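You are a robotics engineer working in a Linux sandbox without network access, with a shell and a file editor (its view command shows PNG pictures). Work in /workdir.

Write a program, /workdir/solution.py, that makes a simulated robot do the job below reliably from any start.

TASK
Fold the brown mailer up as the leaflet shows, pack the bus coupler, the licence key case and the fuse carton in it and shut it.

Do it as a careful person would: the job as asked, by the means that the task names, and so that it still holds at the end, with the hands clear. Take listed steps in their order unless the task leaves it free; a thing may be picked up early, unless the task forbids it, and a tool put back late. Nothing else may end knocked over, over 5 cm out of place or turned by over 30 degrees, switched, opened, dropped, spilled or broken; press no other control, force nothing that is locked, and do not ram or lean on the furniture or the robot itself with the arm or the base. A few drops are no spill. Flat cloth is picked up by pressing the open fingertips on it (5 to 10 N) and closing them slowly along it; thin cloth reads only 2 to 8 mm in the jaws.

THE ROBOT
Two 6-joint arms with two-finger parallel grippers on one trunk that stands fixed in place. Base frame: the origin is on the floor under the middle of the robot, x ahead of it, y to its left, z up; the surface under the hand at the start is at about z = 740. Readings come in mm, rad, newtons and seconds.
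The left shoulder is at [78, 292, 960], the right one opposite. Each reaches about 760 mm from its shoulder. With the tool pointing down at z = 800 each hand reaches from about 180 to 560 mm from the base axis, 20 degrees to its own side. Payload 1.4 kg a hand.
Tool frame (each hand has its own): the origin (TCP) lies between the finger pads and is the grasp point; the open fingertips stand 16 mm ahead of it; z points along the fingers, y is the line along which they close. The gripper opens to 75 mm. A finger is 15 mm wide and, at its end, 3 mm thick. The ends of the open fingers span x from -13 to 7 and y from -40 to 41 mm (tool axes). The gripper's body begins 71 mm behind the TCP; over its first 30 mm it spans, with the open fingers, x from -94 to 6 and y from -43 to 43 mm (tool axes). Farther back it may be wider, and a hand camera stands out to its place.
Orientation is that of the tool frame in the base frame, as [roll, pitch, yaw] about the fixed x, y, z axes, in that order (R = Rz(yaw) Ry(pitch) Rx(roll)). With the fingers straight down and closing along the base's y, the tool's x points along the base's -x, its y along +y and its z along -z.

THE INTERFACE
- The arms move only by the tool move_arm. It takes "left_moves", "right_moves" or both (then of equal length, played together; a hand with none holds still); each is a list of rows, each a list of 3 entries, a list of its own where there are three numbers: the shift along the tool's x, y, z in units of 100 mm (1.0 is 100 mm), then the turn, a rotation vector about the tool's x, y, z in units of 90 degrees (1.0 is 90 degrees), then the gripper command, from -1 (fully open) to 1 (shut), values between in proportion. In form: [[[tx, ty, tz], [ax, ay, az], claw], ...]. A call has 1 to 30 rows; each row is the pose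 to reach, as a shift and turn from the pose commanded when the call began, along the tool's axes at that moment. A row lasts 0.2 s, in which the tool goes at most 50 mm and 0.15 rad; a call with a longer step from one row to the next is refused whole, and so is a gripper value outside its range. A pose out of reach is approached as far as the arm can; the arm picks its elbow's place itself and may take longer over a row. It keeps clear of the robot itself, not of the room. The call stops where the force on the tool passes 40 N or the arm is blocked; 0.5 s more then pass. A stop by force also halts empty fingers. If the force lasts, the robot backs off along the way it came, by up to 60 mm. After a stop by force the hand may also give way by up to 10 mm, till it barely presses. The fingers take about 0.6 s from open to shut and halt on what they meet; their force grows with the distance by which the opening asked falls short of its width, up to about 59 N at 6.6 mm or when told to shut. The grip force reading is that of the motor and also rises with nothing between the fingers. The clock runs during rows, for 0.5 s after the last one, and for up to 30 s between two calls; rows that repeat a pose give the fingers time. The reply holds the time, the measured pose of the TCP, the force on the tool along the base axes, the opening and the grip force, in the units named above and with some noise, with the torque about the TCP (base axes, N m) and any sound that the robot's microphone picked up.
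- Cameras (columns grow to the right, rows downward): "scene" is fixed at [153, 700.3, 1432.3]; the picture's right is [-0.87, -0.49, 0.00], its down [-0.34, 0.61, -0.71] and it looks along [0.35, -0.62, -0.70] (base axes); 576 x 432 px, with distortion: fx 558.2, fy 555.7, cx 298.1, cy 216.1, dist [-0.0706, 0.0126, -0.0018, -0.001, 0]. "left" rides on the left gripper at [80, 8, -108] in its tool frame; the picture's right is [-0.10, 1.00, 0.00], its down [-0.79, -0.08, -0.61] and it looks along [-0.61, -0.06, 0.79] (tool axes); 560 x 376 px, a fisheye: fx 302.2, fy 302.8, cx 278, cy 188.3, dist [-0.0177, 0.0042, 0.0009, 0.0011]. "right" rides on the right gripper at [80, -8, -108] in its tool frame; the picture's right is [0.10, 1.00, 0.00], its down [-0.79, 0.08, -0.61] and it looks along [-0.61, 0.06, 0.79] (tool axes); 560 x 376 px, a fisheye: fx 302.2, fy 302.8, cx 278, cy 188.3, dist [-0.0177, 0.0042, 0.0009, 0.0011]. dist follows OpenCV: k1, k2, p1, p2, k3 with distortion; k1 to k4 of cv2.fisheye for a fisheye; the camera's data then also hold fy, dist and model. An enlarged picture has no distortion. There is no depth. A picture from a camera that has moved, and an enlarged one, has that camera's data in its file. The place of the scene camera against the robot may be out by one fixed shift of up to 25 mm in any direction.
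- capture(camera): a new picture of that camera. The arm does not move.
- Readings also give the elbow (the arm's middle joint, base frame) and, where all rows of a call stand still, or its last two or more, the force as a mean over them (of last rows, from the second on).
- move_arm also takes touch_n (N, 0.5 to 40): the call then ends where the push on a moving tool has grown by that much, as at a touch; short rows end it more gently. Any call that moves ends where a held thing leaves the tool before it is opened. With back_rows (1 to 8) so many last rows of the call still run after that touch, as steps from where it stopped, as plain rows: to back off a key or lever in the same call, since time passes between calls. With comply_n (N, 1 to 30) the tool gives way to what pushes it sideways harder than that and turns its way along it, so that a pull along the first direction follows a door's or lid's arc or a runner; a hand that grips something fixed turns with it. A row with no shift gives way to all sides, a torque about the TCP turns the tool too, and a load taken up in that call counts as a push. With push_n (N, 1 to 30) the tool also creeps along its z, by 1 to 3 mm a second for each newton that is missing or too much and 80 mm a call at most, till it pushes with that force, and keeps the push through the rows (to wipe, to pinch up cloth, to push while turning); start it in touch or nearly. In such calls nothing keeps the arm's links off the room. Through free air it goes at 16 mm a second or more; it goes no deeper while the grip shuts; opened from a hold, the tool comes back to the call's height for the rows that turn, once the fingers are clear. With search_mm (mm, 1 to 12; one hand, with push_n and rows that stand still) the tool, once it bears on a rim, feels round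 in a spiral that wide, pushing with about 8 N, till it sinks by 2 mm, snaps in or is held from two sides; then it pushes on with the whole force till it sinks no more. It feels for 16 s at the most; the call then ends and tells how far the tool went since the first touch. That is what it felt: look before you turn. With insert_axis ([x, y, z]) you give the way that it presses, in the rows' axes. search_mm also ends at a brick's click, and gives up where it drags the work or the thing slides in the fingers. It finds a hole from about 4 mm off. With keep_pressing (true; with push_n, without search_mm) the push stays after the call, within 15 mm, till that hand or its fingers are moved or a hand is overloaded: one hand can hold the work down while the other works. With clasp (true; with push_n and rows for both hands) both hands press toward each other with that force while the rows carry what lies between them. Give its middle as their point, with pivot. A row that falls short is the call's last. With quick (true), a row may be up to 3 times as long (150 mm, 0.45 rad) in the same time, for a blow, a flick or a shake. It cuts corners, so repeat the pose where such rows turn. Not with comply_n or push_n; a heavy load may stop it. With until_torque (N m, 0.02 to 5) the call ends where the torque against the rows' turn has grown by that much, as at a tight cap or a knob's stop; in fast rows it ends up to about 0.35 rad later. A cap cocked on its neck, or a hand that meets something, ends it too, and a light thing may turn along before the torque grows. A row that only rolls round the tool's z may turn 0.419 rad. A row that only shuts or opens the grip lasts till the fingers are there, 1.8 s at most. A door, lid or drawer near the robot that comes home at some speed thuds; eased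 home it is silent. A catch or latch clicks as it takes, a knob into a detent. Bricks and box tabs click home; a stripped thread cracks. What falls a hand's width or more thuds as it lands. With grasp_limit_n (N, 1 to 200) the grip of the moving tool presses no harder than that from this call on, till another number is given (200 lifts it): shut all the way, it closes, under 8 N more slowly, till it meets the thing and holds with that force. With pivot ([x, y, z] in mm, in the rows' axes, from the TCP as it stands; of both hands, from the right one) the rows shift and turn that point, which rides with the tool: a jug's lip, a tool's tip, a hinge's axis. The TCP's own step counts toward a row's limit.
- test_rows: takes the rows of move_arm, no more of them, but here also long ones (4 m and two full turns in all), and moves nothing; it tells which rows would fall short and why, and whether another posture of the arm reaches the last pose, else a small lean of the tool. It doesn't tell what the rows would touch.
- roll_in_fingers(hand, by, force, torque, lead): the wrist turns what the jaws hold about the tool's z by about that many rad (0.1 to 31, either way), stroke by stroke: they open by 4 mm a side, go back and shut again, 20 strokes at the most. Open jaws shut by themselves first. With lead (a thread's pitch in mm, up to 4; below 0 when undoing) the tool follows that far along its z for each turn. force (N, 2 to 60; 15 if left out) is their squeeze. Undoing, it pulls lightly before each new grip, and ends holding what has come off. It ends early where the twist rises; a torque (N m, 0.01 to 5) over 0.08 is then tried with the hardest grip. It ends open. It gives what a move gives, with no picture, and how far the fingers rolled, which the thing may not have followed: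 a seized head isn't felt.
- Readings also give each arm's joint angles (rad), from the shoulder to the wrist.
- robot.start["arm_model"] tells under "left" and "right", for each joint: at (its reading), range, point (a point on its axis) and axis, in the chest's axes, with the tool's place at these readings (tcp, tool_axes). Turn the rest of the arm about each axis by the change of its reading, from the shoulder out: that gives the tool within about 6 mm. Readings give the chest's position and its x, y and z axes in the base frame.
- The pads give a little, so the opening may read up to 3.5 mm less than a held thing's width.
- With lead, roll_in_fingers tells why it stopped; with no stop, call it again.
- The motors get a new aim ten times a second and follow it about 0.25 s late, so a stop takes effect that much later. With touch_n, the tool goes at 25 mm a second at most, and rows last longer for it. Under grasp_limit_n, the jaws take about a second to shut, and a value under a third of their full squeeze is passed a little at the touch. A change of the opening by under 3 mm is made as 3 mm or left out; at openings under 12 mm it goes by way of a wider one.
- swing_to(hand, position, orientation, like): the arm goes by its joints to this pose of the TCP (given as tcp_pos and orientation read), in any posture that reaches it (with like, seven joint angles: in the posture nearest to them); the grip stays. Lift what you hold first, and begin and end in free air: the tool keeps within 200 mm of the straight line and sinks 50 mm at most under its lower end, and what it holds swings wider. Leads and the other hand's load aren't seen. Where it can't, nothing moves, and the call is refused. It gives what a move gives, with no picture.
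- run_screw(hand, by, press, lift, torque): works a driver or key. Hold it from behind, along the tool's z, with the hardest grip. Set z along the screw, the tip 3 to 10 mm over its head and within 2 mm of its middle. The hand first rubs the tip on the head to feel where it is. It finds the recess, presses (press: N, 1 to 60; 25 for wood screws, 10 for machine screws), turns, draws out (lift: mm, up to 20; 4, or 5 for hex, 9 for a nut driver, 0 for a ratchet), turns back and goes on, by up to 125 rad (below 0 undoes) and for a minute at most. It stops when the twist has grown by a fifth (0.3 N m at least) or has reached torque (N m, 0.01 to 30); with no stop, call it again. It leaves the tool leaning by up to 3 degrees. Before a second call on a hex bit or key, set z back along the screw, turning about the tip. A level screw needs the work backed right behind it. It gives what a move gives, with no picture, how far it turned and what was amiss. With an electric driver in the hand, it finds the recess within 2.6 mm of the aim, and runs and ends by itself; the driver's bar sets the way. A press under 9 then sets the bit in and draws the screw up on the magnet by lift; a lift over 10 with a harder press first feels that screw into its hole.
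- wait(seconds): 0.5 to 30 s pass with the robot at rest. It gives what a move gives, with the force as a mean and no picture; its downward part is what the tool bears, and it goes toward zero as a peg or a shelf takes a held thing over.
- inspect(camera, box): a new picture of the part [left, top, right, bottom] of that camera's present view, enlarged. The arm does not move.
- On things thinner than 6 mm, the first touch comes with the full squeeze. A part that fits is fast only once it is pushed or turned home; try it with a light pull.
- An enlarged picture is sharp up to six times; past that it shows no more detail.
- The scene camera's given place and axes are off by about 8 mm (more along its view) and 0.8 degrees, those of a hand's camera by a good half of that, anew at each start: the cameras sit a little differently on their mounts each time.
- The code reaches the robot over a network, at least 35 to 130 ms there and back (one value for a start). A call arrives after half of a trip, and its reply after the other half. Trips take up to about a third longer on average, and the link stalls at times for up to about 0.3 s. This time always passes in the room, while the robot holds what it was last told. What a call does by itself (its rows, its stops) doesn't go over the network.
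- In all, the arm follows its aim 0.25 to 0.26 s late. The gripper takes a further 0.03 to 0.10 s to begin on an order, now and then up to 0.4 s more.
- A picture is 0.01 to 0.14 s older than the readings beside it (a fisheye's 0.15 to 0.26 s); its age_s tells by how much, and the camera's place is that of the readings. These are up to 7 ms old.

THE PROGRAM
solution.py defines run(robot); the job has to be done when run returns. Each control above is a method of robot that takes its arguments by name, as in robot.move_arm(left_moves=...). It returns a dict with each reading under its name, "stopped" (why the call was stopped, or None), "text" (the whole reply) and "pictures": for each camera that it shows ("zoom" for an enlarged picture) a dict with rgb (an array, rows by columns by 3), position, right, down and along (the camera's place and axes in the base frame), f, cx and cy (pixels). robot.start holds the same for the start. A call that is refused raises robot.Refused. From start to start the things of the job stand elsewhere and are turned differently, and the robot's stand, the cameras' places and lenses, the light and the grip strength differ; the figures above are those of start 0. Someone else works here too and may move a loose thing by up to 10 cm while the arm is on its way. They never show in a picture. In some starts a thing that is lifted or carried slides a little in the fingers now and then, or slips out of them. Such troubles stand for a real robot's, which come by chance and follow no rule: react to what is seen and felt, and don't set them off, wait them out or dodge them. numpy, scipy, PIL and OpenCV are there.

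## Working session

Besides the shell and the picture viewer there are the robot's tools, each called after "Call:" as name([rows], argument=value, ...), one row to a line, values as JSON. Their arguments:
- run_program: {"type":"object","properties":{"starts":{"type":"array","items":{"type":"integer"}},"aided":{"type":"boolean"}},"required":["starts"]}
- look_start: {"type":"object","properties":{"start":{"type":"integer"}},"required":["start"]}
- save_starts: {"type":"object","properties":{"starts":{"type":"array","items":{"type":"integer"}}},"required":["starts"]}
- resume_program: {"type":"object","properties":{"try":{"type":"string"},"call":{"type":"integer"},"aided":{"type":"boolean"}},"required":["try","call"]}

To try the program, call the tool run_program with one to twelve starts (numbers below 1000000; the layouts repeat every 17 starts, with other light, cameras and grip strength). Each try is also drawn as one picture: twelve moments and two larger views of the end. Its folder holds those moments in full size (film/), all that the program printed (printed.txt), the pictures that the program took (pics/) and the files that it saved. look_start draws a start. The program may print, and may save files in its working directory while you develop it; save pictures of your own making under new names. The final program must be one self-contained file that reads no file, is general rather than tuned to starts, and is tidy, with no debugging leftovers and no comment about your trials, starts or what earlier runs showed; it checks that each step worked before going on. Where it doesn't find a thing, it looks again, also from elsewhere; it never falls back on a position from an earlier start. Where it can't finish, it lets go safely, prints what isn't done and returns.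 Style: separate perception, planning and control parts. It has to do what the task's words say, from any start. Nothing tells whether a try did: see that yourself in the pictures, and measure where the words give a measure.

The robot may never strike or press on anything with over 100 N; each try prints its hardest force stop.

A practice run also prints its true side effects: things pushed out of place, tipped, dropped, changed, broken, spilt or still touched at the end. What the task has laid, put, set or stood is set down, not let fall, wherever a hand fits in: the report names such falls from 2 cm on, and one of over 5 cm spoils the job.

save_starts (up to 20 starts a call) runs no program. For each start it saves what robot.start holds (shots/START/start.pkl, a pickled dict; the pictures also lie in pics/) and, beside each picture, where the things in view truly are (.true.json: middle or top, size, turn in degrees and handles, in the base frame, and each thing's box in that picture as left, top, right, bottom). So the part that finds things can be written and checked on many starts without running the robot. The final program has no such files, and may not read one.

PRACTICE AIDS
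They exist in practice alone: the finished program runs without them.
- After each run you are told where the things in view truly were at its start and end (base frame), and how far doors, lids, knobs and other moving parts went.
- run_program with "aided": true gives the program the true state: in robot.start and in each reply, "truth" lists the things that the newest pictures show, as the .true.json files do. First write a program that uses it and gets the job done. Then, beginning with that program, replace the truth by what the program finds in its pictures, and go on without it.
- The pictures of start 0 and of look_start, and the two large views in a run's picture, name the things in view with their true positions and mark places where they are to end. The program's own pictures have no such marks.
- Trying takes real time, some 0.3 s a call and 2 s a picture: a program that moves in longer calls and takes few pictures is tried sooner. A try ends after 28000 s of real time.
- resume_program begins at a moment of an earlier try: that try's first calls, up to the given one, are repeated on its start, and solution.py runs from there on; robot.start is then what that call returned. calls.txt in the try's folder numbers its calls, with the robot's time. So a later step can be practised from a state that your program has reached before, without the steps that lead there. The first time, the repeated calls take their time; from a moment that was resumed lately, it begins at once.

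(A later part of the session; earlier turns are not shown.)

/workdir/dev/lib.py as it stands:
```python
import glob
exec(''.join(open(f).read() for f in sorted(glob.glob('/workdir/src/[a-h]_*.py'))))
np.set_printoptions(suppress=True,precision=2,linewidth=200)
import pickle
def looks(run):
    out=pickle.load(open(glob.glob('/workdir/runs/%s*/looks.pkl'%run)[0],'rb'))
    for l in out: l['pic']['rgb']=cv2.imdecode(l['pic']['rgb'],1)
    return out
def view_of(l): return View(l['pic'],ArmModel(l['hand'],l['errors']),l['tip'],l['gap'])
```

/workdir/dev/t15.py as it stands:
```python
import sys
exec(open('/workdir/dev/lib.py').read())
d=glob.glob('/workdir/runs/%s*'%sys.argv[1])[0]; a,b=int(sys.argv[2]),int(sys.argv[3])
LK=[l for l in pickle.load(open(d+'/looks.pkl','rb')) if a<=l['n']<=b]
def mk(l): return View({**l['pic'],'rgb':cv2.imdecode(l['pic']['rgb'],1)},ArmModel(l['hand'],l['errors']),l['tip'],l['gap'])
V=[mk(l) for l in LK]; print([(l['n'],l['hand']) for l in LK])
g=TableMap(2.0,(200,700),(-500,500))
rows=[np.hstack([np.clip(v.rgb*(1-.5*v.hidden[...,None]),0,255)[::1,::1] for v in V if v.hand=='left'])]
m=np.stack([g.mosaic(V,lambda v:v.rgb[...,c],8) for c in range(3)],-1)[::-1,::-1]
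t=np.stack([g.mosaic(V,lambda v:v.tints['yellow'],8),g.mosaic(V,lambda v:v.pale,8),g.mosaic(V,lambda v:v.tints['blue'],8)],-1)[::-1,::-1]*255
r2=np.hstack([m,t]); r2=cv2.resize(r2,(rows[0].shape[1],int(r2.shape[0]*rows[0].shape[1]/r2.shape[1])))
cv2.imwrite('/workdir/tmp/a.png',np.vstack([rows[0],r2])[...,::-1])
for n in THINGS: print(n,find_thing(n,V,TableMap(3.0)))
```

```bash
cd /workdir/dev; python3 t15.py 086_start57 347 357; cat s4.py; cat ../runs/086_start57/printed.txt | tail -20 | cut -c1-200
```

```text
[(349, 'left'), (350, 'right'), (352, 'left'), (353, 'right'), (355, 'left'), (356, 'right')]
bus coupler None
licence key case (615.0, -227.0, 34.0 deg)
fuse carton (525.0, 358.0, 30.0 deg)
LAY={0:(322,86),1:(427,135),2:(455,53),3:(353,80),4:(416,20),5:(418,130),6:(346,41),9:(403,153),10:(407,117),14:(437,-77),15:(450,-11),16:(294,-49)}
def once(obj,name,fault,nth=1):
    """the nth call of a method runs fault(original,*args) instead"""
    orig=getattr(obj,name); c=[0]
    def f(*a,**k):
        c[0]+=1
        if c[0]==nth: log('FAULT',name,JOB.arms.robot.n); return fault(orig,*a,**k)
        return orig(*a,**k)
    setattr(obj,name,f)
def drop_at(job,place):
    def f(orig,name,floor):
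        hand,_,lean=job.load; a=job.arms
        if place:
            a.swing(**{hand:over_box(hand,job.box,lean,-10,250,105)}); a.move(**{hand:over_box(hand,job.box,lean,*place)})
        a.move(rest=3,**{hand:a.aims[hand]._replace(gap=THINGS[name].width+5)})
        try: a.move(rest=3,**{hand:a.aims[hand]._replace(gap=0.)})
        finally: raise Slipped('left the tool (fault)')
    return f
def script(job,spy):
    c=spy.T['brown mailer']['centre']; L=min(LAY,key=lambda k:np.hypot(LAY[k][0]-c[0],LAY[k][1]-c[1])); log('layout',L)
    G=globals()
    def shift_thing(orig,name,*a):
        p=job.things[name]; job.things[name]=Frame(p.x-50,p.y+np.sign(p.y)*70,p.yaw+25); return orig(name,*a)
    def shift_box(orig,*a):
        p=job.box; job.box=Frame(p.x+30,p.y-70,p.yaw+10); return orig(*a)
    def abort_draw(orig,hand):
        cp=G['closing_path']; G['closing_path']=lambda *a:cp(*a)[:9]
        orig(hand); G['closing_path']=cp; raise Stopped('fault')
    def underfold(orig,hand):
        bw=G['behind_wing']; G['behind_wing']=lambda h,b,a,s=1.:bw(h,b,min(a,143),s); orig(hand); G['behind_wing']=bw
    def weak(orig,hand):
        wp=G['wall_pinch']; G['wall_pinch']=lambda h,b,up,gap,down=0.,out=85.:wp(h,b,max(up,28),gap,0,out); orig(hand); G['wall_pinch']=wp
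    def notilt(orig,hand):
        t=G['tilted']; G['tilted']=lambda p,*a:p; orig(hand); G['tilted']=t
    def strong(orig,hand):
        wp=G['wall_pinch']; G['wall_pinch']=lambda h,b,up,gap,down=0.,out=85.:wp(h,b,up,gap,down*3,out); orig(hand); G['wall_pinch']=wp
    def abort_roll(orig,hand):
        job.arms.move(**{hand:backed_off(wall_pinch(hand,job.box,40,60),30)}); raise Stopped('fault')
    if L==0: once(job,'draw_lid',abort_draw); once(job,'lock_side',weak,2)
    if L==1: once(job,'lock_side',weak,1)
    if L==2: once(job,'lock_side',abort_roll,2)
    if L==3: once(job,'lock_side',abort_roll,1); once(job,'fold_ears',shift_box,1)
    if L==4: once(job,'raise_front',shift_box)
    if L==5: once(job,'put_in',drop_at(job,(-10,95,105)),3)
    if L==6: once(job,'fold_side',shift_box,1); once(job,'put_in',drop_at(job,(-10,95,105)),1)
    if L==9: once(job,'put_in',shift_box,1)
    if L==10: once(job,'fold_lid_flaps',shift_box); once(job,'lock_side',weak,1)
    if L==14: once(job,'shut_lid',shift_box)
    if L==15: once(job,'lock_side',weak,2)
    if L==16: once(job,'lock_side',strong,1); once(job,'put_in',drop_at(job,(-10,110,105)),2)
    stages(job,spy,ALL)[ WARN:0@5.596] global loadsave.cpp:1063 imwrite_ Unsupported depth image for selected encoder is fallbacked to CV_8U.
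```

View /workdir/tmp/a.png

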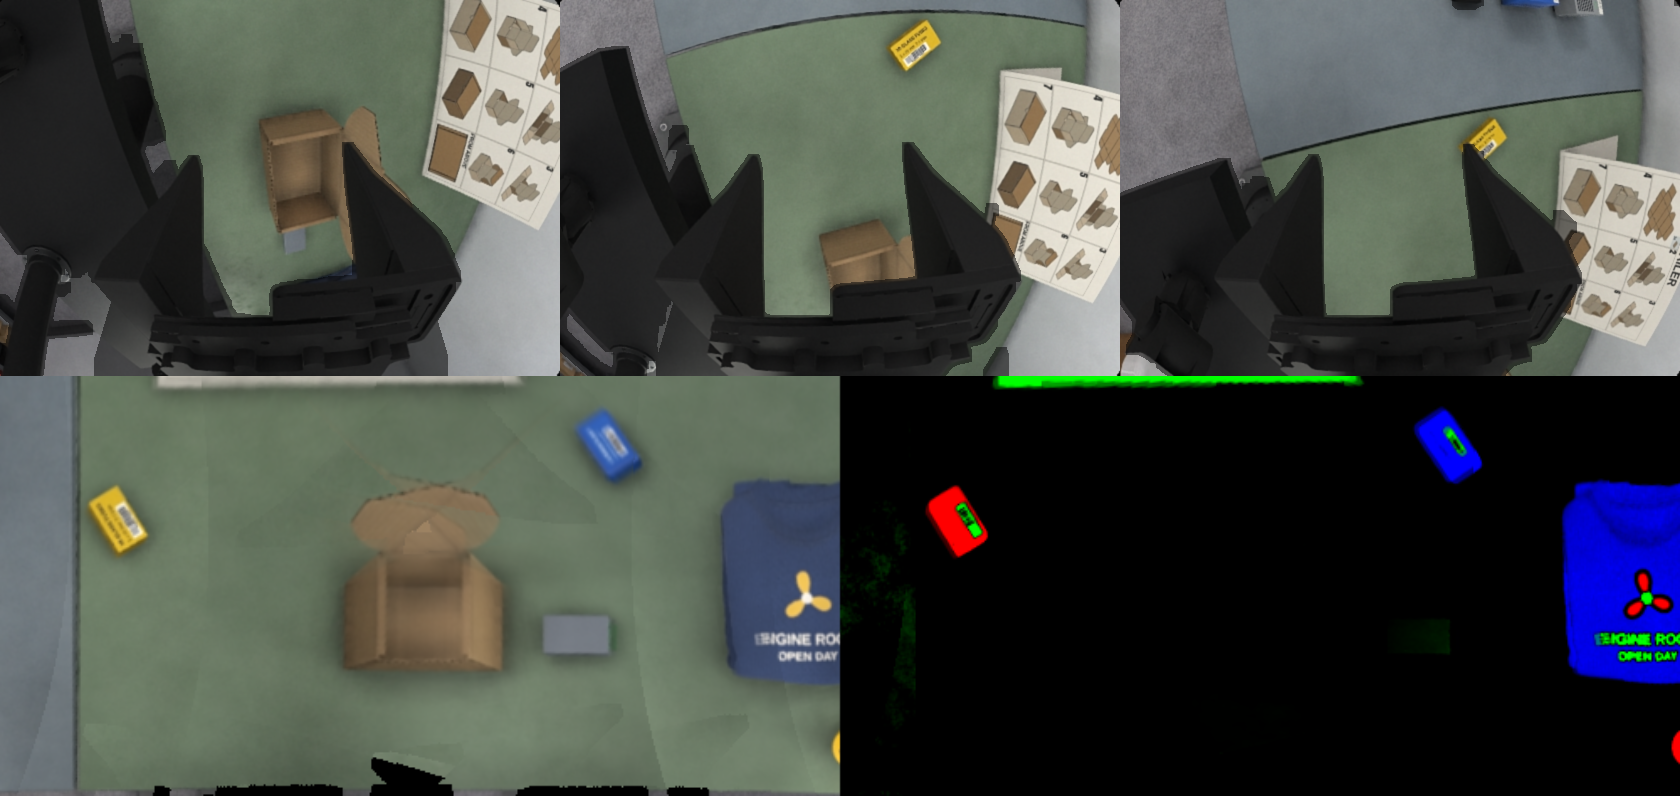

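```bash
cd /workdir; cat src/c_mailer.py; cat dev/t16.py; cat dev/lib.py | head -40
```

```text
# ======================================================================================
# Models of the mailer and of what goes in it
# ======================================================================================
# The mailer's frame lies under the middle of the base: x toward the lid, y along the front wall, z up.

CARD = 3.0
BASE_X, BASE_Y = 51.5, 88.3
WALL = 70.0
EAR_Y = 85.0
TOP_Y, INNER_Y, FLAP_END = 159.3, 166.0, 232.5
LID_X, TUCK_X, TUCK_END = 122.9, 222.0, 284.0
WING_Y = 77.0

Panel = namedtuple("Panel", "parent hinge axis outline")


def mirrored(half):
    """An outline that is symmetric in y, from its half at positive y."""
    return [*half, *[(x, -y) for x, y in half[::-1] if y != 0]]


def make_panels():
    notch = [(-111, 0), (-114, 7.5), (-121.5, 10.5)]
    panels = {
        "base": Panel(None, None, None, mirrored([(-BASE_X, BASE_Y), (BASE_X, BASE_Y)])),
        "front": Panel("base", (-BASE_X, 0), (0, 1), mirrored([*notch, (-121.5, EAR_Y), (-BASE_X, EAR_Y)])),
        "back": Panel("base", (BASE_X, 0), (0, -1), mirrored([(BASE_X, EAR_Y), (LID_X, EAR_Y)])),
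        "lid": Panel("back", (LID_X, 0), (0, -1), mirrored([(LID_X, WING_Y), (TUCK_X, WING_Y)])),
        "tuck": Panel("lid", (TUCK_X, 0), (0, -1),
                      mirrored([(TUCK_X, 72), (262, 72), (273, 69), (281, 61), (TUCK_END, 50)])),
    }
    ear = [(53.8, EAR_Y), (53.8, 127.5), (57.5, 131), (104, 131), (118.5, 106.5), (119.5, EAR_Y)]
    wing = [(123.5, WING_Y), (125.5, 89), (131, 103), (141, 117), (153, 128), (165, 137.5), (192, 137.5),
            (213, WING_Y)]
    flaps = {
        "front ear": ("front", EAR_Y, [(-x, y) for x, y in ear]),
        "back ear": ("back", EAR_Y, ear),
        "wing": ("lid", WING_Y, wing),
        "outer": ("base", BASE_Y, [(-52.5, BASE_Y), (-52.5, TOP_Y), (52.5, TOP_Y), (52.5, BASE_Y)]),
        "top": ("{} outer", TOP_Y, [(-48.5, TOP_Y), (-48.3, INNER_Y), (48.3, INNER_Y), (48.5, TOP_Y)]),
        "inner": ("{} top", INNER_Y, [(-48.3, INNER_Y), (-45.5, FLAP_END), (-10, FLAP_END), (-8, 235.5),
                                      (8, 235.5), (10, FLAP_END), (45.5, FLAP_END), (48.3, INNER_Y)]),
    }
    for hand, s in SIDE.items():
        for name, (parent, hinge, outline) in flaps.items():
            panels[f"{hand} {name}"] = Panel(parent.format(hand), (0, s * hinge), (s, 0),
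                                             [(x, s * y) for x, y in outline])
    return panels


PANELS = make_panels()
SHUT = dict.fromkeys(PANELS, 90.0)
SMALL_FLAPS = [name for name in PANELS if name.endswith(("front", "ear", "wing", "tuck"))]

# Where a folded crease comes to rest, and the least angle that will do for the steps after it.
Rest = namedtuple("Rest", "usual least")
RESTS = {"back": Rest(85, 60), "front": Rest(83, 55), "ear": Rest(88, 72), "outer": Rest(90, 72), "top": Rest(90, 65),
         "inner": Rest(90, 65), "wing": Rest(91, 80), "tuck": Rest(66, 54), "lid": Rest(90, 80)}


def rest_of(crease):
    return RESTS[crease.split()[-1]]


def possible_angles(crease):
    return range(-15, 94 if crease.endswith(("lid", "outer")) else 121, 4)


def fold(angles):
    """For each panel, the turn and shift that take it from the flat blank to these crease angles."""
    places = {}
    for name, panel in PANELS.items():
        if panel.parent is None:
            places[name] = np.eye(3), np.zeros(3)
            continue
        R, t = places[panel.parent]
        turn = from_rotvec(np.radians(angles.get(name, 0.0)) * vec(*panel.axis, 0))
        hinge = vec(*panel.hinge, CARD / 2)
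        places[name] = R @ turn, t + R @ (hinge - turn @ hinge)
    return places


def crease_moment(length, angle):
    """The moment (N mm) that it takes to fold a fresh crease on at angle."""
    return 1.1 * length * np.radians(min(angle, 0.4 * angle + 8))


def rim_points(outline, spacing):
    """Points along an outline, clear of its corners, with the outward normal at each."""
    corners = np.array(outline, float)
    ahead = np.roll(corners, -1, axis=0)
    sense = np.sign(np.sum(corners[:, 0] * ahead[:, 1] - corners[:, 1] * ahead[:, 0]))
    points, normals = [], []
    for a, b in zip(corners, ahead):
        length = np.linalg.norm(b - a)
        if length > 9:
            count = max(1, int((length - 6) / spacing))
            along = (b - a) / length
            points += [a + along * (3 + (length - 6) * (i + 0.5) / count) for i in range(count)]
            normals += [sense * vec(along[1], -along[0])] * count
    return np.array(points), np.array(normals)


def inside(outline, points):
    """Which of the points lie inside an outline."""
    corners = np.array(outline, float)
    result = np.zeros(len(points), bool)
    for a, b in zip(corners, np.roll(corners, -1, axis=0)):
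        if a[1] != b[1]:
            crossing = a[0] + (points[:, 1] - a[1]) * (b[0] - a[0]) / (b[1] - a[1])
            result ^= ((a[1] > points[:, 1]) != (b[1] > points[:, 1])) & (points[:, 0] < crossing)
    return result


def on_blank(points):
    return np.any([inside(panel.outline, points) for panel in PANELS.values()], axis=0)


def blank_rim():
    """Points on the upper rim of the flat blank, with outward normals."""
    points, normals = map(np.vstack, zip(*[rim_points(panel.outline, 4) for panel in PANELS.values()]))
    free = ~on_blank(points + 2 * normals) & ~on_blank(points + 6 * normals)
    return (np.column_stack([points[free], np.full(free.sum(), CARD)]),
            np.column_stack([normals[free], np.zeros(free.sum())]))


BLANK_RIM = blank_rim()


def plate(outline):
    """Points round both faces of a panel, and the direction of the rim at each (none at the corners)."""
    points, normals = rim_points(outline, 7)
    points, along = np.vstack([points, outline]), np.vstack([normals[:, ::-1] * (1, -1), np.zeros_like(outline)])
    return (np.vstack([np.column_stack([points, np.full(len(points), z)]) for z in (0, CARD)]),
            np.tile(np.column_stack([along, np.zeros(len(along))]), (2, 1)))


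PLATES = {name: plate(panel.outline) for name, panel in PANELS.items()}


def placed_plates(box, angles, step=0.0):
    """The plates' points in the base frame, moved along their rims by step."""
    return [box.to_world((PLATES[name][0] + step * PLATES[name][1]) @ R.T + t) for name, (R, t) in fold(angles).items()]


def free_rim(name):
    """The indices of those of all plates' points that lie on a panel, away from its hinge."""
    first = sum(len(PLATES[other][0]) for other in list(PANELS)[:list(PANELS).index(name)])
    offsets, (along_x, along_y) = PLATES[name][0][:, :2] - PANELS[name].hinge, PANELS[name].axis
    return first + np.flatnonzero(np.abs(offsets @ (along_y, -along_x)) > 10)


Thing = namedtuple("Thing", "length width tints")
THINGS = {"bus coupler": Thing(78, 46, ["green", "grey"]), "licence key case": Thing(72, 44, ["blue"]),
          "fuse carton": Thing(70, 40, ["yellow"])}
THING_HEIGHT = 16.0


def thing_rim(name, place):
    x, y = THINGS[name].length / 2, THINGS[name].width / 2
    return place.to_world([(a * x, b * y, 0) for a in np.linspace(-1, 1, 9) for b in np.linspace(-1, 1, 5)])
import sys
exec(open('/workdir/dev/lib.py').read())
def scores(name,views,grid):
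    thing=THINGS[name]
    tints=[grid.mosaic(views,lambda v:v.tints[t],8) for t in thing.tints]; label=grid.mosaic(views,lambda v:v.pale,8)
    body=cv2.morphologyEx(np.max([*tints,label],axis=0),cv2.MORPH_CLOSE,np.ones(2*[int(15/grid.cell)]))
    offsets=TableMap(grid.cell,(-60,61),(-60,61)).points; S=0
    for yaw in range(-90,90,4):
        beyond=np.max(np.abs(offsets@rot_z(yaw))[...,:2]-(thing.length/2,thing.width/2),axis=-1)
        top,around=ramp(beyond,3,-3),ramp(beyond,0,9)*ramp(beyond,18,15)
        S=np.maximum(S,(mean_under(body,top)-mean_under(body,around))*ramp(mean_under(tints[0],top),.02,.07))
    return S
for d in sorted(glob.glob('/workdir/runs/08[14]_*')):
    LK=looks(d[14:]); 
    idx=[i for i in range(len(LK)-5) if [l['hand'] for l in LK[i:i+6]]==['left','right']*3 and all(abs(l['tip'][0][1])>y for l,y in zip(LK[i:i+6],(180,180,310,310,420,420)))]
    i=idx[0]; V=[view_of(l) for l in LK[i:i+6]]; g=TableMap(3.); s=d[-11:]
    for n in THINGS:
        S=scores(n,V,g); c=np.array(LK[i]['T'][n]['centre']); near=np.linalg.norm(g.points[...,:2]-c[:2],axis=-1)<40
        o=np.where(near,0,S); at=np.unravel_index(o.argmax(),o.shape)
        s+='  %.2f / %.2f %s'%(S[near].max(),o.max(),g.points[at][:2].astype(int))
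    print(s)
import glob
exec(''.join(open(f).read() for f in sorted(glob.glob('/workdir/src/[a-h]_*.py'))))
np.set_printoptions(suppress=True,precision=2,linewidth=200)
import pickle
def looks(run):
    out=pickle.load(open(glob.glob('/workdir/runs/%s*/looks.pkl'%run)[0],'rb'))
    for l in out: l['pic']['rgb']=cv2.imdecode(l['pic']['rgb'],1)
    return out
def view_of(l): return View(l['pic'],ArmModel(l['hand'],l['errors']),l['tip'],l['gap'])
```

```bash
cd /workdir; cat src/a_base.py src/b_arm.py src/f_control.py
```

```text
"""Folds a roll-end mailer from its flat blank, packs three things in it and shuts it.

Parts: geometry, models of arm and mailer, perception, planning, control, and the job.
Lengths are in mm and angles in degrees, except for joint angles.
"""
from collections import namedtuple
from contextlib import suppress
from itertools import product

import cv2
import numpy as np
from scipy.ndimage import gaussian_filter, map_coordinates
from scipy.spatial import cKDTree
from scipy.spatial.transform import Rotation

HANDS = ("left", "right")
SIDE = {"left": 1, "right": -1}
OTHER = {"left": "right", "right": "left"}
TABLE_Z = 740.0


class Failure(Exception):
    """A step of the job could not be done."""


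# ======================================================================================
# Geometry
# ======================================================================================

def vec(*values):
    return np.array(values, float)


def sind(angle):
    return np.sin(np.radians(angle))


def cosd(angle):
    return np.cos(np.radians(angle))


def rot_x(angle):
    c, s = cosd(angle), sind(angle)
    return np.array([[1, 0, 0], [0, c, -s], [0, s, c]])


def rot_y(angle):
    c, s = cosd(angle), sind(angle)
    return np.array([[c, 0, s], [0, 1, 0], [-s, 0, c]])


def rot_z(angle):
    c, s = cosd(angle), sind(angle)
    return np.array([[c, -s, 0], [s, c, 0], [0, 0, 1]])


def from_rotvec(w):
    return cv2.Rodrigues(np.asarray(w, float))[0]


def to_rotvec(R):
    return Rotation.from_matrix(R).as_rotvec()


def wrap(angle, period=360.0):
    return (angle + period / 2) % period - period / 2


def ramp(values, zero, one):
    return np.clip((values - zero) / (one - zero), 0, 1)


def distances(points, others):
    """For each point, how far the nearest of the others is, seen from above."""
    return cKDTree(others[:, :2]).query(points[..., :2])[0]


DOWN = np.diag([-1.0, 1.0, -1.0])

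# The point between the fingertips, the tool's axes, the opening, and the force (N) to exert there.
Pose = namedtuple("Pose", "p R gap force", defaults=(0.0, np.zeros(3)))


def tool_axes(lean_x=0.0, lean_y=0.0, spin=0.0):
    """Fingers down, turned by spin about the vertical, the hand leaning toward +x and +y."""
    return rot_x(-lean_y) @ rot_y(lean_x) @ rot_z(spin) @ DOWN


class Frame:
    """A place and a heading on the table."""

    def __init__(self, x, y, yaw):
        self.x, self.y, self.yaw = float(x), float(y), float(wrap(yaw))
        self.origin = vec(x, y, TABLE_Z)
        self.R = rot_z(yaw)

    def __repr__(self):
        return f"({self.x:.1f}, {self.y:.1f}, {self.yaw:.1f} deg)"

    def turned(self, angle):
        return Frame(self.x, self.y, self.yaw + angle)

    def near(self, other, distance, angle):
        return np.linalg.norm(self.origin - other.origin) < distance and abs(wrap(self.yaw - other.yaw)) < angle

    def to_world(self, points):
        return self.origin + np.asarray(points, float) @ self.R.T

    def to_local(self, points):
        return (np.asarray(points, float) - self.origin) @ self.R

    def pose(self, x, y, z, axes, gap=0.0, force=(0, 0, 0)):
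        return Pose(self.to_world((x, y, z)), self.R @ axes, gap, self.R @ force)


WORLD = Frame(0, 0, 0)


# ======================================================================================
# Model of an arm
# ======================================================================================

JOINT_MIN = vec(-2.583, -1.536, 0.035, -1.536, 0.035, -2.059)
JOINT_MAX = vec(3.019, 2.059, 3.054, 1.536, 3.107, 2.059)
JOINT_STIFFNESS = 1000 * vec(80, 80, 80, 10, 10, 10)
UPPER_ARM = 264.0
FOREARM = vec(245, 0, 60)
WRIST_LINK = 74.0
TCP_TO_TIP = 16.0
WRIST_TO_TIP = vec(44, 0, 166.3 + TCP_TO_TIP)
MAX_GAP = 75.0
HAND_BALLS = np.array([(-14, 0, -45, 42), (-45, 0, -95, 68), (-44, 0, -165, 50), (80, 0, -124, 32)], float)
TRUNK_CORNER = vec(162, 895)


def shoulder(hand):
    return vec(60, 300 * SIDE[hand], 960)


def forward(hand, q):
    """Fingertip point and tool axes at the joint angles q."""
    s, a = SIDE[hand], np.degrees(q)
    R = rot_z(-s * a[0])
    p = shoulder(hand) + R @ vec(20, 0, 0)
    R = R @ rot_y(a[1])
    p = p + R @ vec(0, 0, UPPER_ARM)
    R = R @ rot_y(a[2] - 90)
    p = p + R @ FOREARM
    R = R @ rot_y(a[3] - 90)
    p = p - R[:, 2] * WRIST_LINK
    R = R @ rot_x(s * (a[4] - 90)) @ rot_z(s * a[5]) @ DOWN
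    return p + R @ WRIST_TO_TIP, R


def inverse(hand, p, R):
    """Joint angles for a fingertip pose, and the margin to the limits (negative: out of reach)."""
    s = SIDE[hand]
    wrist = p - R @ WRIST_TO_TIP - shoulder(hand)
    yaw = np.arctan2(wrist[1], wrist[0])
    M = rot_z(-np.degrees(yaw)) @ R @ DOWN
    pitch = np.arctan2(M[0, 2], M[2, 2])
    roll = -np.arcsin(np.clip(M[1, 2], -1, 1))
    spin = np.arctan2(M[1, 0], M[1, 1])
    out = np.hypot(wrist[0], wrist[1]) - 20 + WRIST_LINK * np.sin(pitch)
    up = wrist[2] + WRIST_LINK * np.cos(pitch)
    reach, lower = np.hypot(out, up), np.linalg.norm(FOREARM)
    bend = np.arccos(np.clip((reach**2 - UPPER_ARM**2 - lower**2) / (2 * UPPER_ARM * lower), -1, 1))
    q2 = np.arctan2(out, up) - np.arctan2(lower * np.sin(bend), UPPER_ARM + lower * np.cos(bend))
    q3 = bend + np.arctan2(FOREARM[2], FOREARM[0])
    q = vec(-s * yaw, q2, q3, pitch - q2 - q3 + np.pi, np.pi / 2 + s * roll, s * spin)
    return q, min(np.min(q - JOINT_MIN), np.min(JOINT_MAX - q), (UPPER_ARM + lower - reach) / 100)


def give(hand, q):
    """How far each joint yields (rad) per newton at the fingertips."""
    tip = forward(hand, q)[0]
    levers = np.array([(forward(hand, q + 1e-4 * unit)[0] - tip) / 1e-4 for unit in np.eye(6)])
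    return levers / JOINT_STIFFNESS[:, None]


def gripper_corners(pose):
    """The corners of the two fingers and of the palm."""
    corners = ((6, 0, 0), (-7, 3, 0), (6, 0, 69), (6, 24, 69), (-94, 24, 69), (-94, 0, 69))
    fingers = [[(x, s * (pose.gap / 2 + out), -up) for x, out, up in corners] for s in (1, -1)]
    palm = list(product((6, -94), (-43, 43), (-75, -110)))
    return [pose.p + np.array(body) @ pose.R.T for body in (*fingers, palm)]


def hand_clearance(pose, points):
    """How far a hand with its camera stays from some points and from the robot's trunk."""
    centres = pose.p + HAND_BALLS[:, :3] @ pose.R.T
    to_trunk = np.linalg.norm(np.maximum(centres[:, ::2] - TRUNK_CORNER, 0), axis=1)
    return np.min(np.minimum(to_trunk, cKDTree(points).query(centres)[0]) - HAND_BALLS[:, 3])


class ArmModel:
    """How an arm and its camera truly lie against their readings.

    The errors are six joint offsets, a shift of the shoulder, and a shift and a turn of the camera.
    """
    SPREAD = vec(0.5, 0.3, 0.6, 2.5, 2.5, 3.0, 7, 3, 2, 4, 4, 5, 0.35, 0.35, 0.35)
    USUAL = vec(0, 0, 0.5, 0, 0, 0, 0, 0, 0, 0, 0, 0, 0, 0, 0)

    def __init__(self, hand, errors=None):
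        self.hand = hand
        self.errors = self.USUAL.copy() if errors is None else errors

    def true_tip(self, p, R):
        q, _ = inverse(self.hand, p, R)
        p, R = forward(self.hand, q + np.radians(self.errors[:6]))
        return p + self.errors[6:9], R

    def joints_for(self, pose):
        """The joint angles to command for a true pose and its force, and their margin."""
        q, margin = inverse(self.hand, pose.p - self.errors[6:9], pose.R)
        if pose.force.any():
            q = q + give(self.hand, q) @ pose.force
        q = q - np.radians(self.errors[:6])
        return q, min(margin, inverse(self.hand, *forward(self.hand, q))[1], *(q - JOINT_MIN), *(JOINT_MAX - q))

    def reaches(self, pose, margin=0.06):
        return self.joints_for(pose)[1] > margin

    def eased(self, pose):
        """The pose with the hand turned by as little as it takes for the arm to reach it, if a little will do."""
        turns = (from_rotvec(np.radians(angle) * axis) for angle in range(0, 17, 4) for axis in (*np.eye(3), *-np.eye(3)))
        trials = (pose._replace(R=turn @ pose.R) for turn in turns)
        return next((trial for trial in trials if self.reaches(trial, 0.04)), pose)

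    def true_camera(self, tip, camera):
        """True place and axes of the camera, from those read and the fingertip pose read."""
        p, R = self.true_tip(*tip)
        place = tip[1].T @ (camera[0] - tip[0]) + self.errors[9:12]
        return p + R @ place, R @ from_rotvec(np.radians(self.errors[12:])) @ tip[1].T @ camera[1]


# ======================================================================================
# Control
# ======================================================================================

class Stopped(Failure):
    """A move could not be made as it was planned."""


class Slipped(Stopped):
    """The jaws closed in on what they held."""


class Arms:
    """Moves the fingertips along paths that are given in true coordinates."""
    ROWS_PER_CALL = 30

    def __init__(self, robot):
        self.robot = robot
        self.reply = robot.start
        self.models = {hand: ArmModel(hand) for hand in HANDS}
        self.sent = {hand: self.read_tip(hand) for hand in HANDS}
        self.aims = {hand: self.tip(hand) for hand in HANDS}
        self.heard = ""

    def adopt(self, models):
        self.models = models
        self.aims = {hand: Pose(*models[hand].true_tip(*self.sent[hand]), self.aims[hand].gap) for hand in HANDS}

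    def read_tip(self, hand):
        R = Rotation.from_euler("xyz", self.reply[hand + "_orientation"]).as_matrix()
        return vec(*self.reply[hand + "_tcp_pos"]) + TCP_TO_TIP * R[:, 2], R

    def opening(self, hand):
        return float(np.clip(self.reply[hand + "_gripper_width"], 0, MAX_GAP))

    def grip_force(self, hand):
        return self.reply[hand + "_grip_force"]

    def tip(self, hand):
        """Where the fingertips are."""
        return Pose(*self.models[hand].true_tip(*self.read_tip(hand)), self.opening(hand))

    def push(self, hand):
        """The force that the fingertips exert, judged by how far the joints have yielded."""
        q = inverse(hand, *self.read_tip(hand))[0]
        return np.linalg.lstsq(give(hand, q), inverse(hand, *self.sent[hand])[0] - q, rcond=None)[0]

    def look(self, hand):
        picture = self.robot.capture(camera=hand)["pictures"][hand]
        return View(picture, self.models[hand], self.read_tip(hand), self.opening(hand))

    def wait(self, seconds):
        self.reply = self.robot.wait(seconds=seconds)

    def move(self, step=30.0, turn=7.0, rest=0, squeeze=None, **paths):
        """Straight through the poses given for each hand, by step mm and turn degrees a row."""
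        paths = {hand: [self.models[hand].eased(pose) for pose in ([path] if isinstance(path, Pose) else path)]
                 for hand, path in paths.items()}
        options = {"grasp_limit_n": squeeze} if squeeze else {}
        self._play({hand: self._subdivide(hand, path, step, turn) for hand, path in paths.items()}, rest, **options)
        self.aims.update({hand: path[-1] for hand, path in paths.items()})

    def swing(self, rest=0, **goals):
        """To a pose by the joints: for long ways through free air."""
        rows, goals = {}, {hand: self.models[hand].eased(goal) for hand, goal in goals.items()}
        for hand, goal in goals.items():
            start, end = inverse(hand, *self.sent[hand])[0], self._joints(hand, goal)
            fine = [forward(hand, q) for q in np.linspace(start, end, 21)]
            longest = max(max(np.linalg.norm(a[0] - b[0]) / 38, np.linalg.norm(to_rotvec(a[1].T @ b[1])) / 0.135)
                          for a, b in zip(fine, fine[1:]))
            count = max(1, int(np.ceil(20 * longest)))
            rows[hand] = [Pose(*forward(hand, q), goal.gap) for q in np.linspace(start, end, count + 1)[1:]]
        self._play(rows, rest)
        self.aims.update(goals)

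    def insist(self, hand, path, **options):
        """A move in which the jaws are meant to close in on what they hold; the other hand keeps its hold."""
        hold = self.aims[OTHER[hand]]
        try:
            self.move(**options, **{hand: path})
        except Slipped:
            self.move(**options, **{hand: path if isinstance(path, Pose) else path[-1], OTHER[hand]: hold})

    def follow(self, hand, path, limit=25.0):
        """Along a path against a load: each pose is commanded beyond itself by what the fingertips lagged so far."""
        lead = np.zeros(3)
        for pose in path:
            self.insist(hand, shifted(pose, lead), step=10)
            lead = lead + pose.p - self.tip(hand).p
            lead = lead * limit / max(limit, np.linalg.norm(lead))

    def _joints(self, hand, pose):
        q, margin = self.models[hand].joints_for(pose)
        if margin < 0.015:
            raise Stopped(f"the {hand} hand does not reach {np.round(pose.p)}")
        return q

    def _subdivide(self, hand, path, step, turn):
        rows, start = [], self.aims[hand]
        for end in path:
            w = to_rotvec(start.R.T @ end.R)
            first, last = (forward(hand, self._joints(hand, pose)) for pose in (start, end))
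            count = int(np.ceil(max(np.linalg.norm(last[0] - first[0]) / step,
                                    np.degrees(np.linalg.norm(to_rotvec(first[1].T @ last[1]))) / turn, 1)))
            for t in np.arange(1, count + 1) / count:
                pose = Pose(start.p + t * (end.p - start.p), start.R @ from_rotvec(t * w),
                            start.gap + t * (end.gap - start.gap), start.force + t * (end.force - start.force))
                rows.append(Pose(*forward(hand, self._joints(hand, pose)), pose.gap))
            start = end
        return rows

    def _play(self, rows, rest, **options):
        count = max(len(path) for path in rows.values()) + rest
        rows = {hand: path + path[-1:] * (count - len(path)) for hand, path in rows.items()}
        for first in range(0, count, self.ROWS_PER_CALL):
            part = {hand: path[first:first + self.ROWS_PER_CALL] for hand, path in rows.items()}
            moves = {hand + "_moves": [self._row(hand, pose) for pose in path] for hand, path in part.items()}
            try:
                self.reply = self.robot.move_arm(**moves, **options)
            except self.robot.Refused as refusal:
                raise Stopped(f"a move was refused: {refusal}") from refusal
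            self.heard += self.reply["text"]
            self.sent.update({hand: path[-1][:2] for hand, path in part.items()})
            if self.reply["stopped"] or "out of reach" in self.reply["text"]:
                self.sent = {hand: self.read_tip(hand) for hand in HANDS}
                self.adopt(self.models)
                reason = self.reply["stopped"] or "a pose was out of reach"
                raise (Slipped if "left the tool" in reason else Stopped)(reason)

    def _row(self, hand, pose):
        p, R = self.sent[hand]
        shift = R.T @ (pose.p - TCP_TO_TIP * pose.R[:, 2] - p + TCP_TO_TIP * R[:, 2])
        claw = float(np.clip(1 - 2 * pose.gap / MAX_GAP, -1, 1))
        return [(shift / 100).tolist(), (to_rotvec(R.T @ pose.R) / (np.pi / 2)).tolist(), claw]
```

```bash
cd /workdir; cat src/e_plan.py
```

```text
# ======================================================================================
# Planning
# ======================================================================================

TABLE_FRICTION = 0.55
DRAG_RADIUS = 105.0
LIFTING_CORNER = (3, 10, -10)
CARRY_HEIGHT = 105.0
# Radius, angle and lean: sliding outward on the lid while it rises makes the back wall's crease give, not the lid's.
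LID_LIFT = [(198, 15, 76), (202, 24, 76), (208, 33, 74), (214, 42, 70), (170, 45, 70), (135, 48, 70), (90, 52, 70)]
SCOOPS = [(0, 3.2), (0, 3.8), (-20, 2.8), (20, 3.4)]


def home_pose(hand, gap=0.0):
    return WORLD.pose(260, 330 * SIDE[hand], 235, DOWN, gap)


def survey_poses(hand):
    """Views of the table on a hand's side, from the middle outward."""
    s = SIDE[hand]
    return [WORLD.pose(x, s * y, z, tool_axes(-15, s * lean, -s * 90), MAX_GAP)
            for x, y, z, lean in ((310, 200, 290, 0), (350, 330, 250, -8), (340, 450, 260, -14))]


def calibration_poses(hand, blank):
    """Views of the blank in which the wrist is turned in many ways."""
    s = SIDE[hand]
    centre = Frame(np.clip(blank.x, 350, 420), s * np.clip(s * blank.y, 0, 100), 0)
    views = [(0, 60, 170, 0, 0, -90), (0, 130, 130, 10, 25, -45), (-20, 90, 120, -22, 20, -50),
             (-60, 0, 130, -22, 0, 0), (-60, 30, 190, -8, 0, 0), (-40, 90, 100, 0, 48, 0), (-10, 20, 130, -10, 35, 70)]
    return [centre.pose(x, s * y, z, tool_axes(lean_x, s * lean_y, s * spin))
            for x, y, z, lean_x, lean_y, spin in views]


def overview_pose(hand, box):
    """A view of the whole mailer from this hand's side."""
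    s = SIDE[hand]
    return WORLD.pose(min(box.x - 20, 400), s * max(s * box.y + 90, 70), 215, tool_axes(-14, 0, -s * 80), MAX_GAP)


def mailer_poses(hand, box):
    """Views of the mailer that keep to this hand's side of it."""
    s = SIDE[hand]
    x, y = np.clip(box.x, 340, 420), np.clip(s * box.y, -30, 120)
    return [WORLD.pose(x + dx, s * (y + dy), z, tool_axes(lean_x, s * lean_y, s * spin), MAX_GAP)
            for dx, dy, z, lean_x, lean_y, spin in
            ((10, 230, 190, 0, 35, -95), (-20, 140, 215, -14, 8, -80), (-60, 200, 200, -10, 22, -65))]


def backed_off(pose, distance):
    return pose._replace(p=pose.p - distance * pose.R[:, 2])


def shifted(pose, shift):
    return pose._replace(p=pose.p + shift)


def raised(pose, height):
    return shifted(pose, vec(0, 0, height))


def pressing(pose, down):
    return pose._replace(force=pose.force - vec(0, 0, down))


def between(start, end, share):
    return Frame(*(start.origin + share * (end.origin - start.origin))[:2], start.yaw + share * wrap(end.yaw - start.yaw))


def way(*frames, count=16):
    """Frames along straight ways from each of these to the next."""
    return [between(start, end, t) for start, end in zip(frames, frames[1:]) for t in np.linspace(0, 1, count)]


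Route = namedtuple("Route", "via sideways ahead")


def swept_points(blank, route):
    """Where the blank's rim passes on a route; the lid stands upright on the last leg."""
    rim = BLANK_RIM[0][::3]
    return np.array([frame.to_world(rim) for frame in way(blank, route.via, route.sideways)]
                    + [frame.to_world(np.minimum(rim, (BASE_X, np.inf, CARD))) for frame in way(route.sideways, route.ahead)])


def plan_route(room, blank):
    """Where to slide the blank, where to have it lie sideways and where to face ahead, clear of what stands about."""
    ahead = Frame(np.clip(room.edge + 68, 395, 410), 0, 0)
    shifts = [(0, 0), *((far * cosd(a), far * sind(a)) for far in (35, 70) for a in range(0, 360, 45))]
    routes = [Route(Frame(blank.x + dx, blank.y + dy, blank.yaw), Frame(x, y, 90), ahead)
              for dx, dy in shifts for x in range(350, 451, 20) for y in (10, -20) if blank.x + dx >= min(blank.x, 300)]

    def cost(route):
        crowding = np.maximum(25 - distances(swept_points(blank, route), room.standing).min(axis=1), 0)
        return (np.sum(crowding**2) / 2 + np.linalg.norm(route.via.origin - blank.origin)
                + abs(route.sideways.x - max(390, room.edge + 90)) - route.sideways.y)

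    return min(routes, key=cost)


def parking_places(room, hand, place, in_the_way, keep_clear):
    """Places to tow a thing to, the best first: near, free, within reach and away from what is to be kept clear."""
    s = SIDE[hand]
    spots = TableMap(15.0, (max(room.edge + 50, 225), 720), sorted((s * 100, s * 500))).points.reshape(-1, 3)
    lines = place.origin + np.linspace(0, 1, 12)[:, None, None] * (spots - place.origin)
    gaps = distances(lines, np.vstack([room.standing, in_the_way]))
    length, reach = np.linalg.norm(spots - place.origin, axis=1), distances(spots, shoulder(hand)[None])
    lacking = np.maximum([58 - gaps[-1], 75 - distances(spots, keep_clear), reach - 640], 0).sum(axis=0)
    cost = (length * (1 + 0.4 * np.maximum(48 - gaps, 0).mean(axis=0)) + 15 * lacking
            + np.maximum(90 - gaps[-1], 0) + 0.5 * np.maximum(reach - 470, 0))
    return [Frame(*spots[i, :2], place.yaw) for i in np.argsort(cost)]


def tow_pose(hand, place, up, down=0.0, pull=np.zeros(3)):
    """The fingertips over the middle of a thing, the hand leaning toward its shoulder if that is far."""
    out = (place.origin - shoulder(hand))[:2]
    lean = np.clip((np.linalg.norm(out) - 420) * 0.2, 0, 45) * out / np.linalg.norm(out)
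    return WORLD.pose(place.x, place.y, up, tool_axes(*-lean, -SIDE[hand] * 75), 0.0, down * (TABLE_FRICTION * pull - (0, 0, 1)))


def over_thing(hand, place):
    return backed_off(tow_pose(hand, place, THING_HEIGHT), 110)._replace(gap=MAX_GAP)


def nearer_hand(place):
    return "left" if place.y > 0 else "right"


Grip = namedtuple("Grip", "hand place lean")


def choose_grip(model, place, in_the_way):
    """The most upright grip on a thing that the arm reaches with the hand clear; None if there is none."""
    for lean, frame in product((14, 20, 26, 32), (place, place.turned(180))):
        poses = [item_grip(frame, lean, up, MAX_GAP) for up in (4, 60, CARRY_HEIGHT)]
        if all(model.reaches(pose, 0.12) and hand_clearance(pose, in_the_way) > 0 for pose in poses):
            return Grip(model.hand, frame, lean)
    return None


def drag_poses(grip, height):
    """Both hands' fingertips on opposite sides of a frame's origin."""
    poses = {}
    for hand, s in SIDE.items():
        tip = grip.to_world((0, s * DRAG_RADIUS, height))
        out = tip[:2] - shoulder(hand)[:2]
        lean = np.clip((np.linalg.norm(out) - 400) * 0.2, 0, 38)
        poses[hand] = Pose(tip, tool_axes(-lean, s * 20, -s * 60))
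    return poses


def drag_stroke(start, end, down=4.0):
    """Paths on which the fingertips, pressing on the blank, slide it from one frame to another."""
    steps = [drag_poses(between(start, end, t), CARD) for t in np.linspace(0, 1, 9)]
    paths = {}
    for hand in HANDS:
        ways = np.gradient([step[hand].p for step in steps], axis=0)
        paths[hand] = [step[hand]._replace(force=down * (TABLE_FRICTION * way / np.linalg.norm(way) - vec(0, 0, 1)))
                       for step, way in zip(steps, ways)]
    return paths


class Flap:
    """Fingertip poses at a flap that reaches out toward a hand, hinged at a distance from the middle."""

    def __init__(self, hand, frame, hinge, length, width, along=0.0, preload=3.2):
        self.hand, self.s, self.frame = hand, SIDE[hand], frame
        self.hinge, self.length, self.width, self.along, self.preload = hinge, length, width, along, preload

    def at(self, out, up, lean, inward=0.0, upward=0.0):
        axes = tool_axes(np.interp(lean, (45, 70), (-10, -22)), self.s * lean)
        return self.frame.pose(self.along, self.s * (self.hinge + out), up, axes, 0.0, (0, -self.s * inward, upward))

    def around(self, radius, angle, lean, behind=0.0, onward=0.0, endwise=0.0):
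        """On the outer face of the flap when it stands at angle, pushing it onward and toward its hinge."""
        c, s = cosd(angle), sind(angle)
        return self.at(radius * c + behind * s, CARD / 2 + radius * s - behind * c, lean,
                       onward * s + endwise * c, onward * c - endwise * s)

    def cornered(self, pose, lean, tilt, spin):
        """The pose with the fingertips tilted and spun, so that one of their corners leads."""
        return pose._replace(R=self.frame.R @ tool_axes(tilt, self.s * lean, self.s * spin))

    def locate(self, pose):
        """Distance out from the hinge and height of a pose."""
        local = self.frame.to_local(pose.p)
        return self.s * local[1] - self.hinge, local[2]


def round_lid(work):
    """The left hand's way round the upright lid to the middle of the mailer, while that lies sideways."""
    return [work.pose(-120, y, 200, tool_axes(-10)) for y in (250, 0)]


class Ear:
    """Fingertip poses low on the outer face of an ear; end is 1 for the back wall and -1 for the front wall."""
    HEIGHT = 13.0

    def __init__(self, hand, box, end, wall_angle):
        self.box, self.s, self.end = box, SIDE[hand], end
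        self.inward = vec(-end * sind(wall_angle), 0, cosd(wall_angle))
        self.foot = vec(end * (BASE_X + self.HEIGHT * cosd(wall_angle)), self.s * EAR_Y, CARD / 2 + self.HEIGHT)
        self.axes = tool_axes(-32, self.s * 55) if end > 0 else tool_axes(-10, self.s * 48)

    def behind(self, angle, share=1.0):
        """Past the right angle the fingertips slide outward on the ear, which keeps them from bending its wall back."""
        side = vec(0, self.s, 0)
        along, onward = cosd(angle) * side + sind(angle) * self.inward, cosd(angle) * self.inward - sind(angle) * side
        radius = np.interp(angle, (0, 30, 90, 120, 145), (41, 35, 23, 27, 37))
        clearance = CARD / 2 + 2 + 6 * abs(cosd(angle))
        push = share * np.interp(angle, (0, 20, 90, 135, 150), (0, 1.0, 2.6, 2.2, 5.5 if self.end > 0 else 2.6))
        force = push * (onward + np.interp(angle, (80, 130, 150), (0, 0.8, 0.45)) * along)
        return self.box.pose(*(self.foot + radius * along - clearance * onward), self.axes, 0.0, force)


def behind_back(hand, box, angle, radius=50):
    """The fingertips, coming from the side, on the outer face of the back wall when it stands at angle."""
    s, c, n = SIDE[hand], cosd(angle), sind(angle)
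    push = np.interp(angle, (75, 98), (0, 2.6))
    return box.pose(BASE_X + radius * c + 8 * n, s * 62, CARD / 2 + radius * n - 8 * c, tool_axes(2, s * 63), 0.0,
                    (-push * n, 0, push * c))


def tilted(pose, box, hand, angle):
    """Where a pose goes when the mailer is tilted about the foot of one side, so that this hand's side rises."""
    turn = from_rotvec(np.radians(angle) * SIDE[hand] * box.R[:, 0])
    foot = box.to_world((0, -SIDE[hand] * BASE_Y, 0))
    return pose._replace(p=foot + turn @ (pose.p - foot) + vec(0, 0, 4), R=turn @ pose.R)


def straddle(hand, box, outer, inner, force=(0, 0)):
    """The open jaws with their tips at two points (out from the middle, up) of a side wall's cross-section."""
    s, outer, inner = SIDE[hand], vec(*outer), vec(*inner)
    (out, up), span = (outer + inner) / 2, outer - inner
    axes = tool_axes(-25, s * np.degrees(np.arctan2(-span[1], span[0])))
    return box.pose(-15, s * out, up, axes, min(np.linalg.norm(span), MAX_GAP), (0, s * force[0], force[1]))


def roll_path(hand, box):
    """One fingertip backs the outer wall while the other takes the inner wall round and down."""
    steps = [((93, 45), (60, 110), (-2, -1)), ((92, 47), (42, 96), (-2, -1.5)), ((92, 48), (34, 76), (-1, -2)),
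             ((91, 45), (38, 56), (0, -2)), ((91, 36), (50, 36), (0, -2)), ((91, 30), (62, 30), (0, -2))]
    return [*(straddle(hand, box, *step) for step in steps), wall_pinch(hand, box, 30, 29, out=77)]


def behind_side(hand, box, angle):
    """The open jaws with one fingertip behind the outer wall, which stands at angle, and the other high above it."""
    outer = vec(BASE_Y + 45 * cosd(angle) + 9 * sind(angle), 45 * sind(angle) - 9 * cosd(angle))
    return straddle(hand, box, outer, outer + (-33, 65))


def wall_pinch(hand, box, up, gap, down=0.0, out=85.0):
    """The jaws across a side wall, leaning so far that the palm can come down on the wall's top."""
    s = SIDE[hand]
    return box.pose(28, s * out, up, tool_axes(-44, -s * 2), gap, (0, 0, -down))


def front_grip(hand, box, out, along, up, gap, down=0.0):
    """The jaws across the front wall, out from its upright place and along it toward the hand's side."""
    s = SIDE[hand]
    return box.pose(-BASE_X - out, s * along, up, rot_y(-2) @ rot_z(-s * 90) @ tool_axes(-28), gap, (0, 0, -down))


def item_grip(frame, lean, up, gap, down=0.0):
    """The jaws across a thing that lies along the frame's x axis; the hand leans toward -x, where its camera is."""
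    return frame.pose(0, 0, up + 6 * sind(lean), tool_axes(-lean), gap, (0, 0, -down))


def over_box(hand, box, lean, x, y, up, gap=0.0, down=0.0):
    """The jaws with a thing that lies along the mailer, y toward the hand's side.

    The hand leans away from the lid, or the wrist would come down on the tuck flap's edge.
    """
    s = SIDE[hand]
    pose = item_grip(Frame(*box.to_world((x, s * y, 0))[:2], box.yaw - s * 90), lean, up, gap, down)
    return pose._replace(R=box.R @ rot_y(-10) @ box.R.T @ pose.R)


def lid_clamp(hand, box, out, gap):
    """The jaws, coming from the side over the flat wing, across the upright lid."""
    s = SIDE[hand]
    return box.pose(BASE_X, s * out, 125, tool_axes(0, s * 65, -s * 90), gap)


def behind_wing(hand, box, angle, share=1.0):
    """One fingertip on the outer face of a wing; from the right angle on, the other one backs the lid."""
    s, c, n, radius = SIDE[hand], cosd(angle), sind(angle), 42.0
    clearance = CARD / 2 + np.interp(angle, (0, 90, 130), (5, 6, 2))
    x, y = BASE_X - radius * n + clearance * c, WING_Y + radius * c + clearance * n
    gap = np.interp(angle, (0, 90, 110), (52, 52, 0)) + ramp(angle, 90, 110) * (BASE_X + CARD / 2 - x)
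    push = share * crease_moment(90, angle) / radius
    force = (-push * max(c, 0), -s * push * n, 0)
    return box.pose(x + gap / 2, s * y, 128, tool_axes(np.interp(angle, (0, 130), (-6, 6)), s * 56, s * 90), gap, force)


def lid_section(lid, tuck, radius, clearance):
    """The lid's free edge and a point off the tuck flap's outer face, as (x, z), and the normal of that face."""
    edge = vec(BASE_X, CARD / 2 + LID_X - BASE_X) + (TUCK_X - LID_X) * vec(-sind(lid), cosd(lid))
    along, normal = vec(-sind(lid + tuck), cosd(lid + tuck)), vec(cosd(lid + tuck), sind(lid + tuck))
    return edge, edge + radius * along + (CARD / 2 + clearance) * normal, normal


def behind_tuck(hand, box, angle, push=0.0, radius=48.0):
    """The fingertips on the outer face of the tuck flap while the lid stands upright."""
    s = SIDE[hand]
    _, (x, z), normal = lid_section(0, angle, radius, 4)
    axes = rot_y(np.interp(angle, (30, 100), (0, -20))) @ tool_axes(0, s * 45, -s * 90)
    return box.pose(x, s * 40, z, axes, 0.0, (-push * normal[0], 0, -push * normal[1]))


def tuck_angle(box, pose):
    """The angle of the tuck flap when the fingertips lie on it."""
    x, z = box.to_local(pose.p)[::2] - lid_section(0, 0, 0, 0)[0]
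    return np.degrees(np.arctan2(-x, z) + np.arcsin(min(1, (CARD / 2 + 4) / np.hypot(x, z))))


def corner_pinch(hand, box, lid, tuck, lean, slack=0.0, radius=40.0):
    """One fingertip on the tuck flap and the other, but for some slack, on the lid."""
    s = SIDE[hand]
    edge, front, _ = lid_section(lid, tuck, radius, 2)
    across, normal = vec(cosd(lean), -sind(lean)), vec(cosd(lid), sind(lid))
    gap = min((CARD / 2 + (edge - front) @ normal) / (across @ normal) + slack, MAX_GAP)
    x, z = front + gap / 2 * across
    return box.pose(x, s * 20, z, rot_y(lean) @ tool_axes(0, s * 25, -s * 90), gap, (0, 0, -np.interp(tuck, (60, 105), (0, 3))))


def closing_path(hand, box, start):
    """The jaws come down round the lid's corner, pinch the tuck flap in and draw the lid on from its start angle."""
    pinching = [(0, 50, 0, 25), (2, 70, 0, 22), (5, 88, 0, 18), (10, 100, 0, 15)]
    drawing = [(16, 105, 0, 10), (22, 106, 0, 4), (28, 108, 0), (35, 110, -3), (42, 113, -8), (48, 115, -13),
               (54, 116, -18), (60, 115, -22), (65, 113, -25)]
    steps = [(min(start + lid, 62), *rest) for lid, *rest in pinching] + [s for s in drawing if s[0] > min(start + 12, 62)]
    return [corner_pinch(hand, box, *step) for step in steps]


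def on_lid(hand, box, lid, above=0.0, down=0.0):
    """The fingertips on the lid, near its free edge."""
    s = SIDE[hand]
    edge, _, _ = lid_section(lid, 0, 0, 0)
    x, z = edge - 24 * vec(-sind(lid), cosd(lid)) + (CARD / 2 + 2) * vec(cosd(lid), sind(lid))
    return box.pose(x, s * 48, z + above, tool_axes(-10, s * 48), 0.0, (0, 0, -down))
```

```bash
cd /workdir/dev; sed -e 's/ramp(mean_under(tints\[0\],top),.02,.07)/ramp(mean_under(np.max(tints,axis=0),top),.1,.3)/' -e 's/for n in THINGS:/for n in list(THINGS)[:1]:/' -e "s/08\[14\]_/08[146]_/" t16.py > t16b.py; timeout 560 python3 t16b.py 2>&1 | tail -40
```

```text
081_start17  0.91 / 0.67 [ 30 385]
081_start18  0.93 / 0.79 [174 286]
081_start19  0.94 / 0.71 [189 262]
081_start20  0.92 / 0.78 [198 268]
081_start21  0.95 / 0.73 [264 178]
081_start22  0.94 / 0.70 [198 -71]
081_start23  0.94 / 0.72 [183 355]
081_start26  0.93 / 0.65 [66  7]
081_start27  0.92 / 0.74 [174 -62]
081_start31  0.95 / 0.72 [189 268]
081_start32  0.89 / 0.68 [189  79]
081_start33  0.96 / 0.80 [165 283]
084_start34  0.91 / 0.63 [669 376]
084_start35  0.93 / 0.77 [174 256]
084_start36  0.87 / 0.74 [186 -71]
084_start37  0.92 / 0.80 [192  85]
084_start38  0.94 / 0.68 [267 244]
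084_start39  0.93 / 0.72 [204 -74]
084_start40  0.95 / 0.73 [ 183 -290]
084_start41  0.92 / 0.66 [186 265]
084_start43  0.91 / 0.78 [192 -77]
084_start44  0.94 / 0.74 [174 -62]
084_start49  0.90 / 0.72 [192 271]
084_start50  0.94 / 0.80 [165 283]
086_start51  0.90 / 0.67 [ 39 385]
086_start52  0.94 / 0.75 [171 373]
086_start53  0.90 / 0.75 [198  88]
086_start54  0.92 / 0.72 [192 -68]
086_start55  0.93 / 0.73 [177 -65]
086_start56  0.93 / 0.73 [24 31]
086_start57  0.94 / 0.78 [  75 -386]
086_start60  0.94 / 0.70 [177 -62]
086_start61  0.94 / 0.75 [189 -77]
086_start65  0.95 / 0.67 [177 -68]
086_start66  0.88 / 0.71 [183 -65]
086_start67  0.92 / 0.79 [165 286]
```

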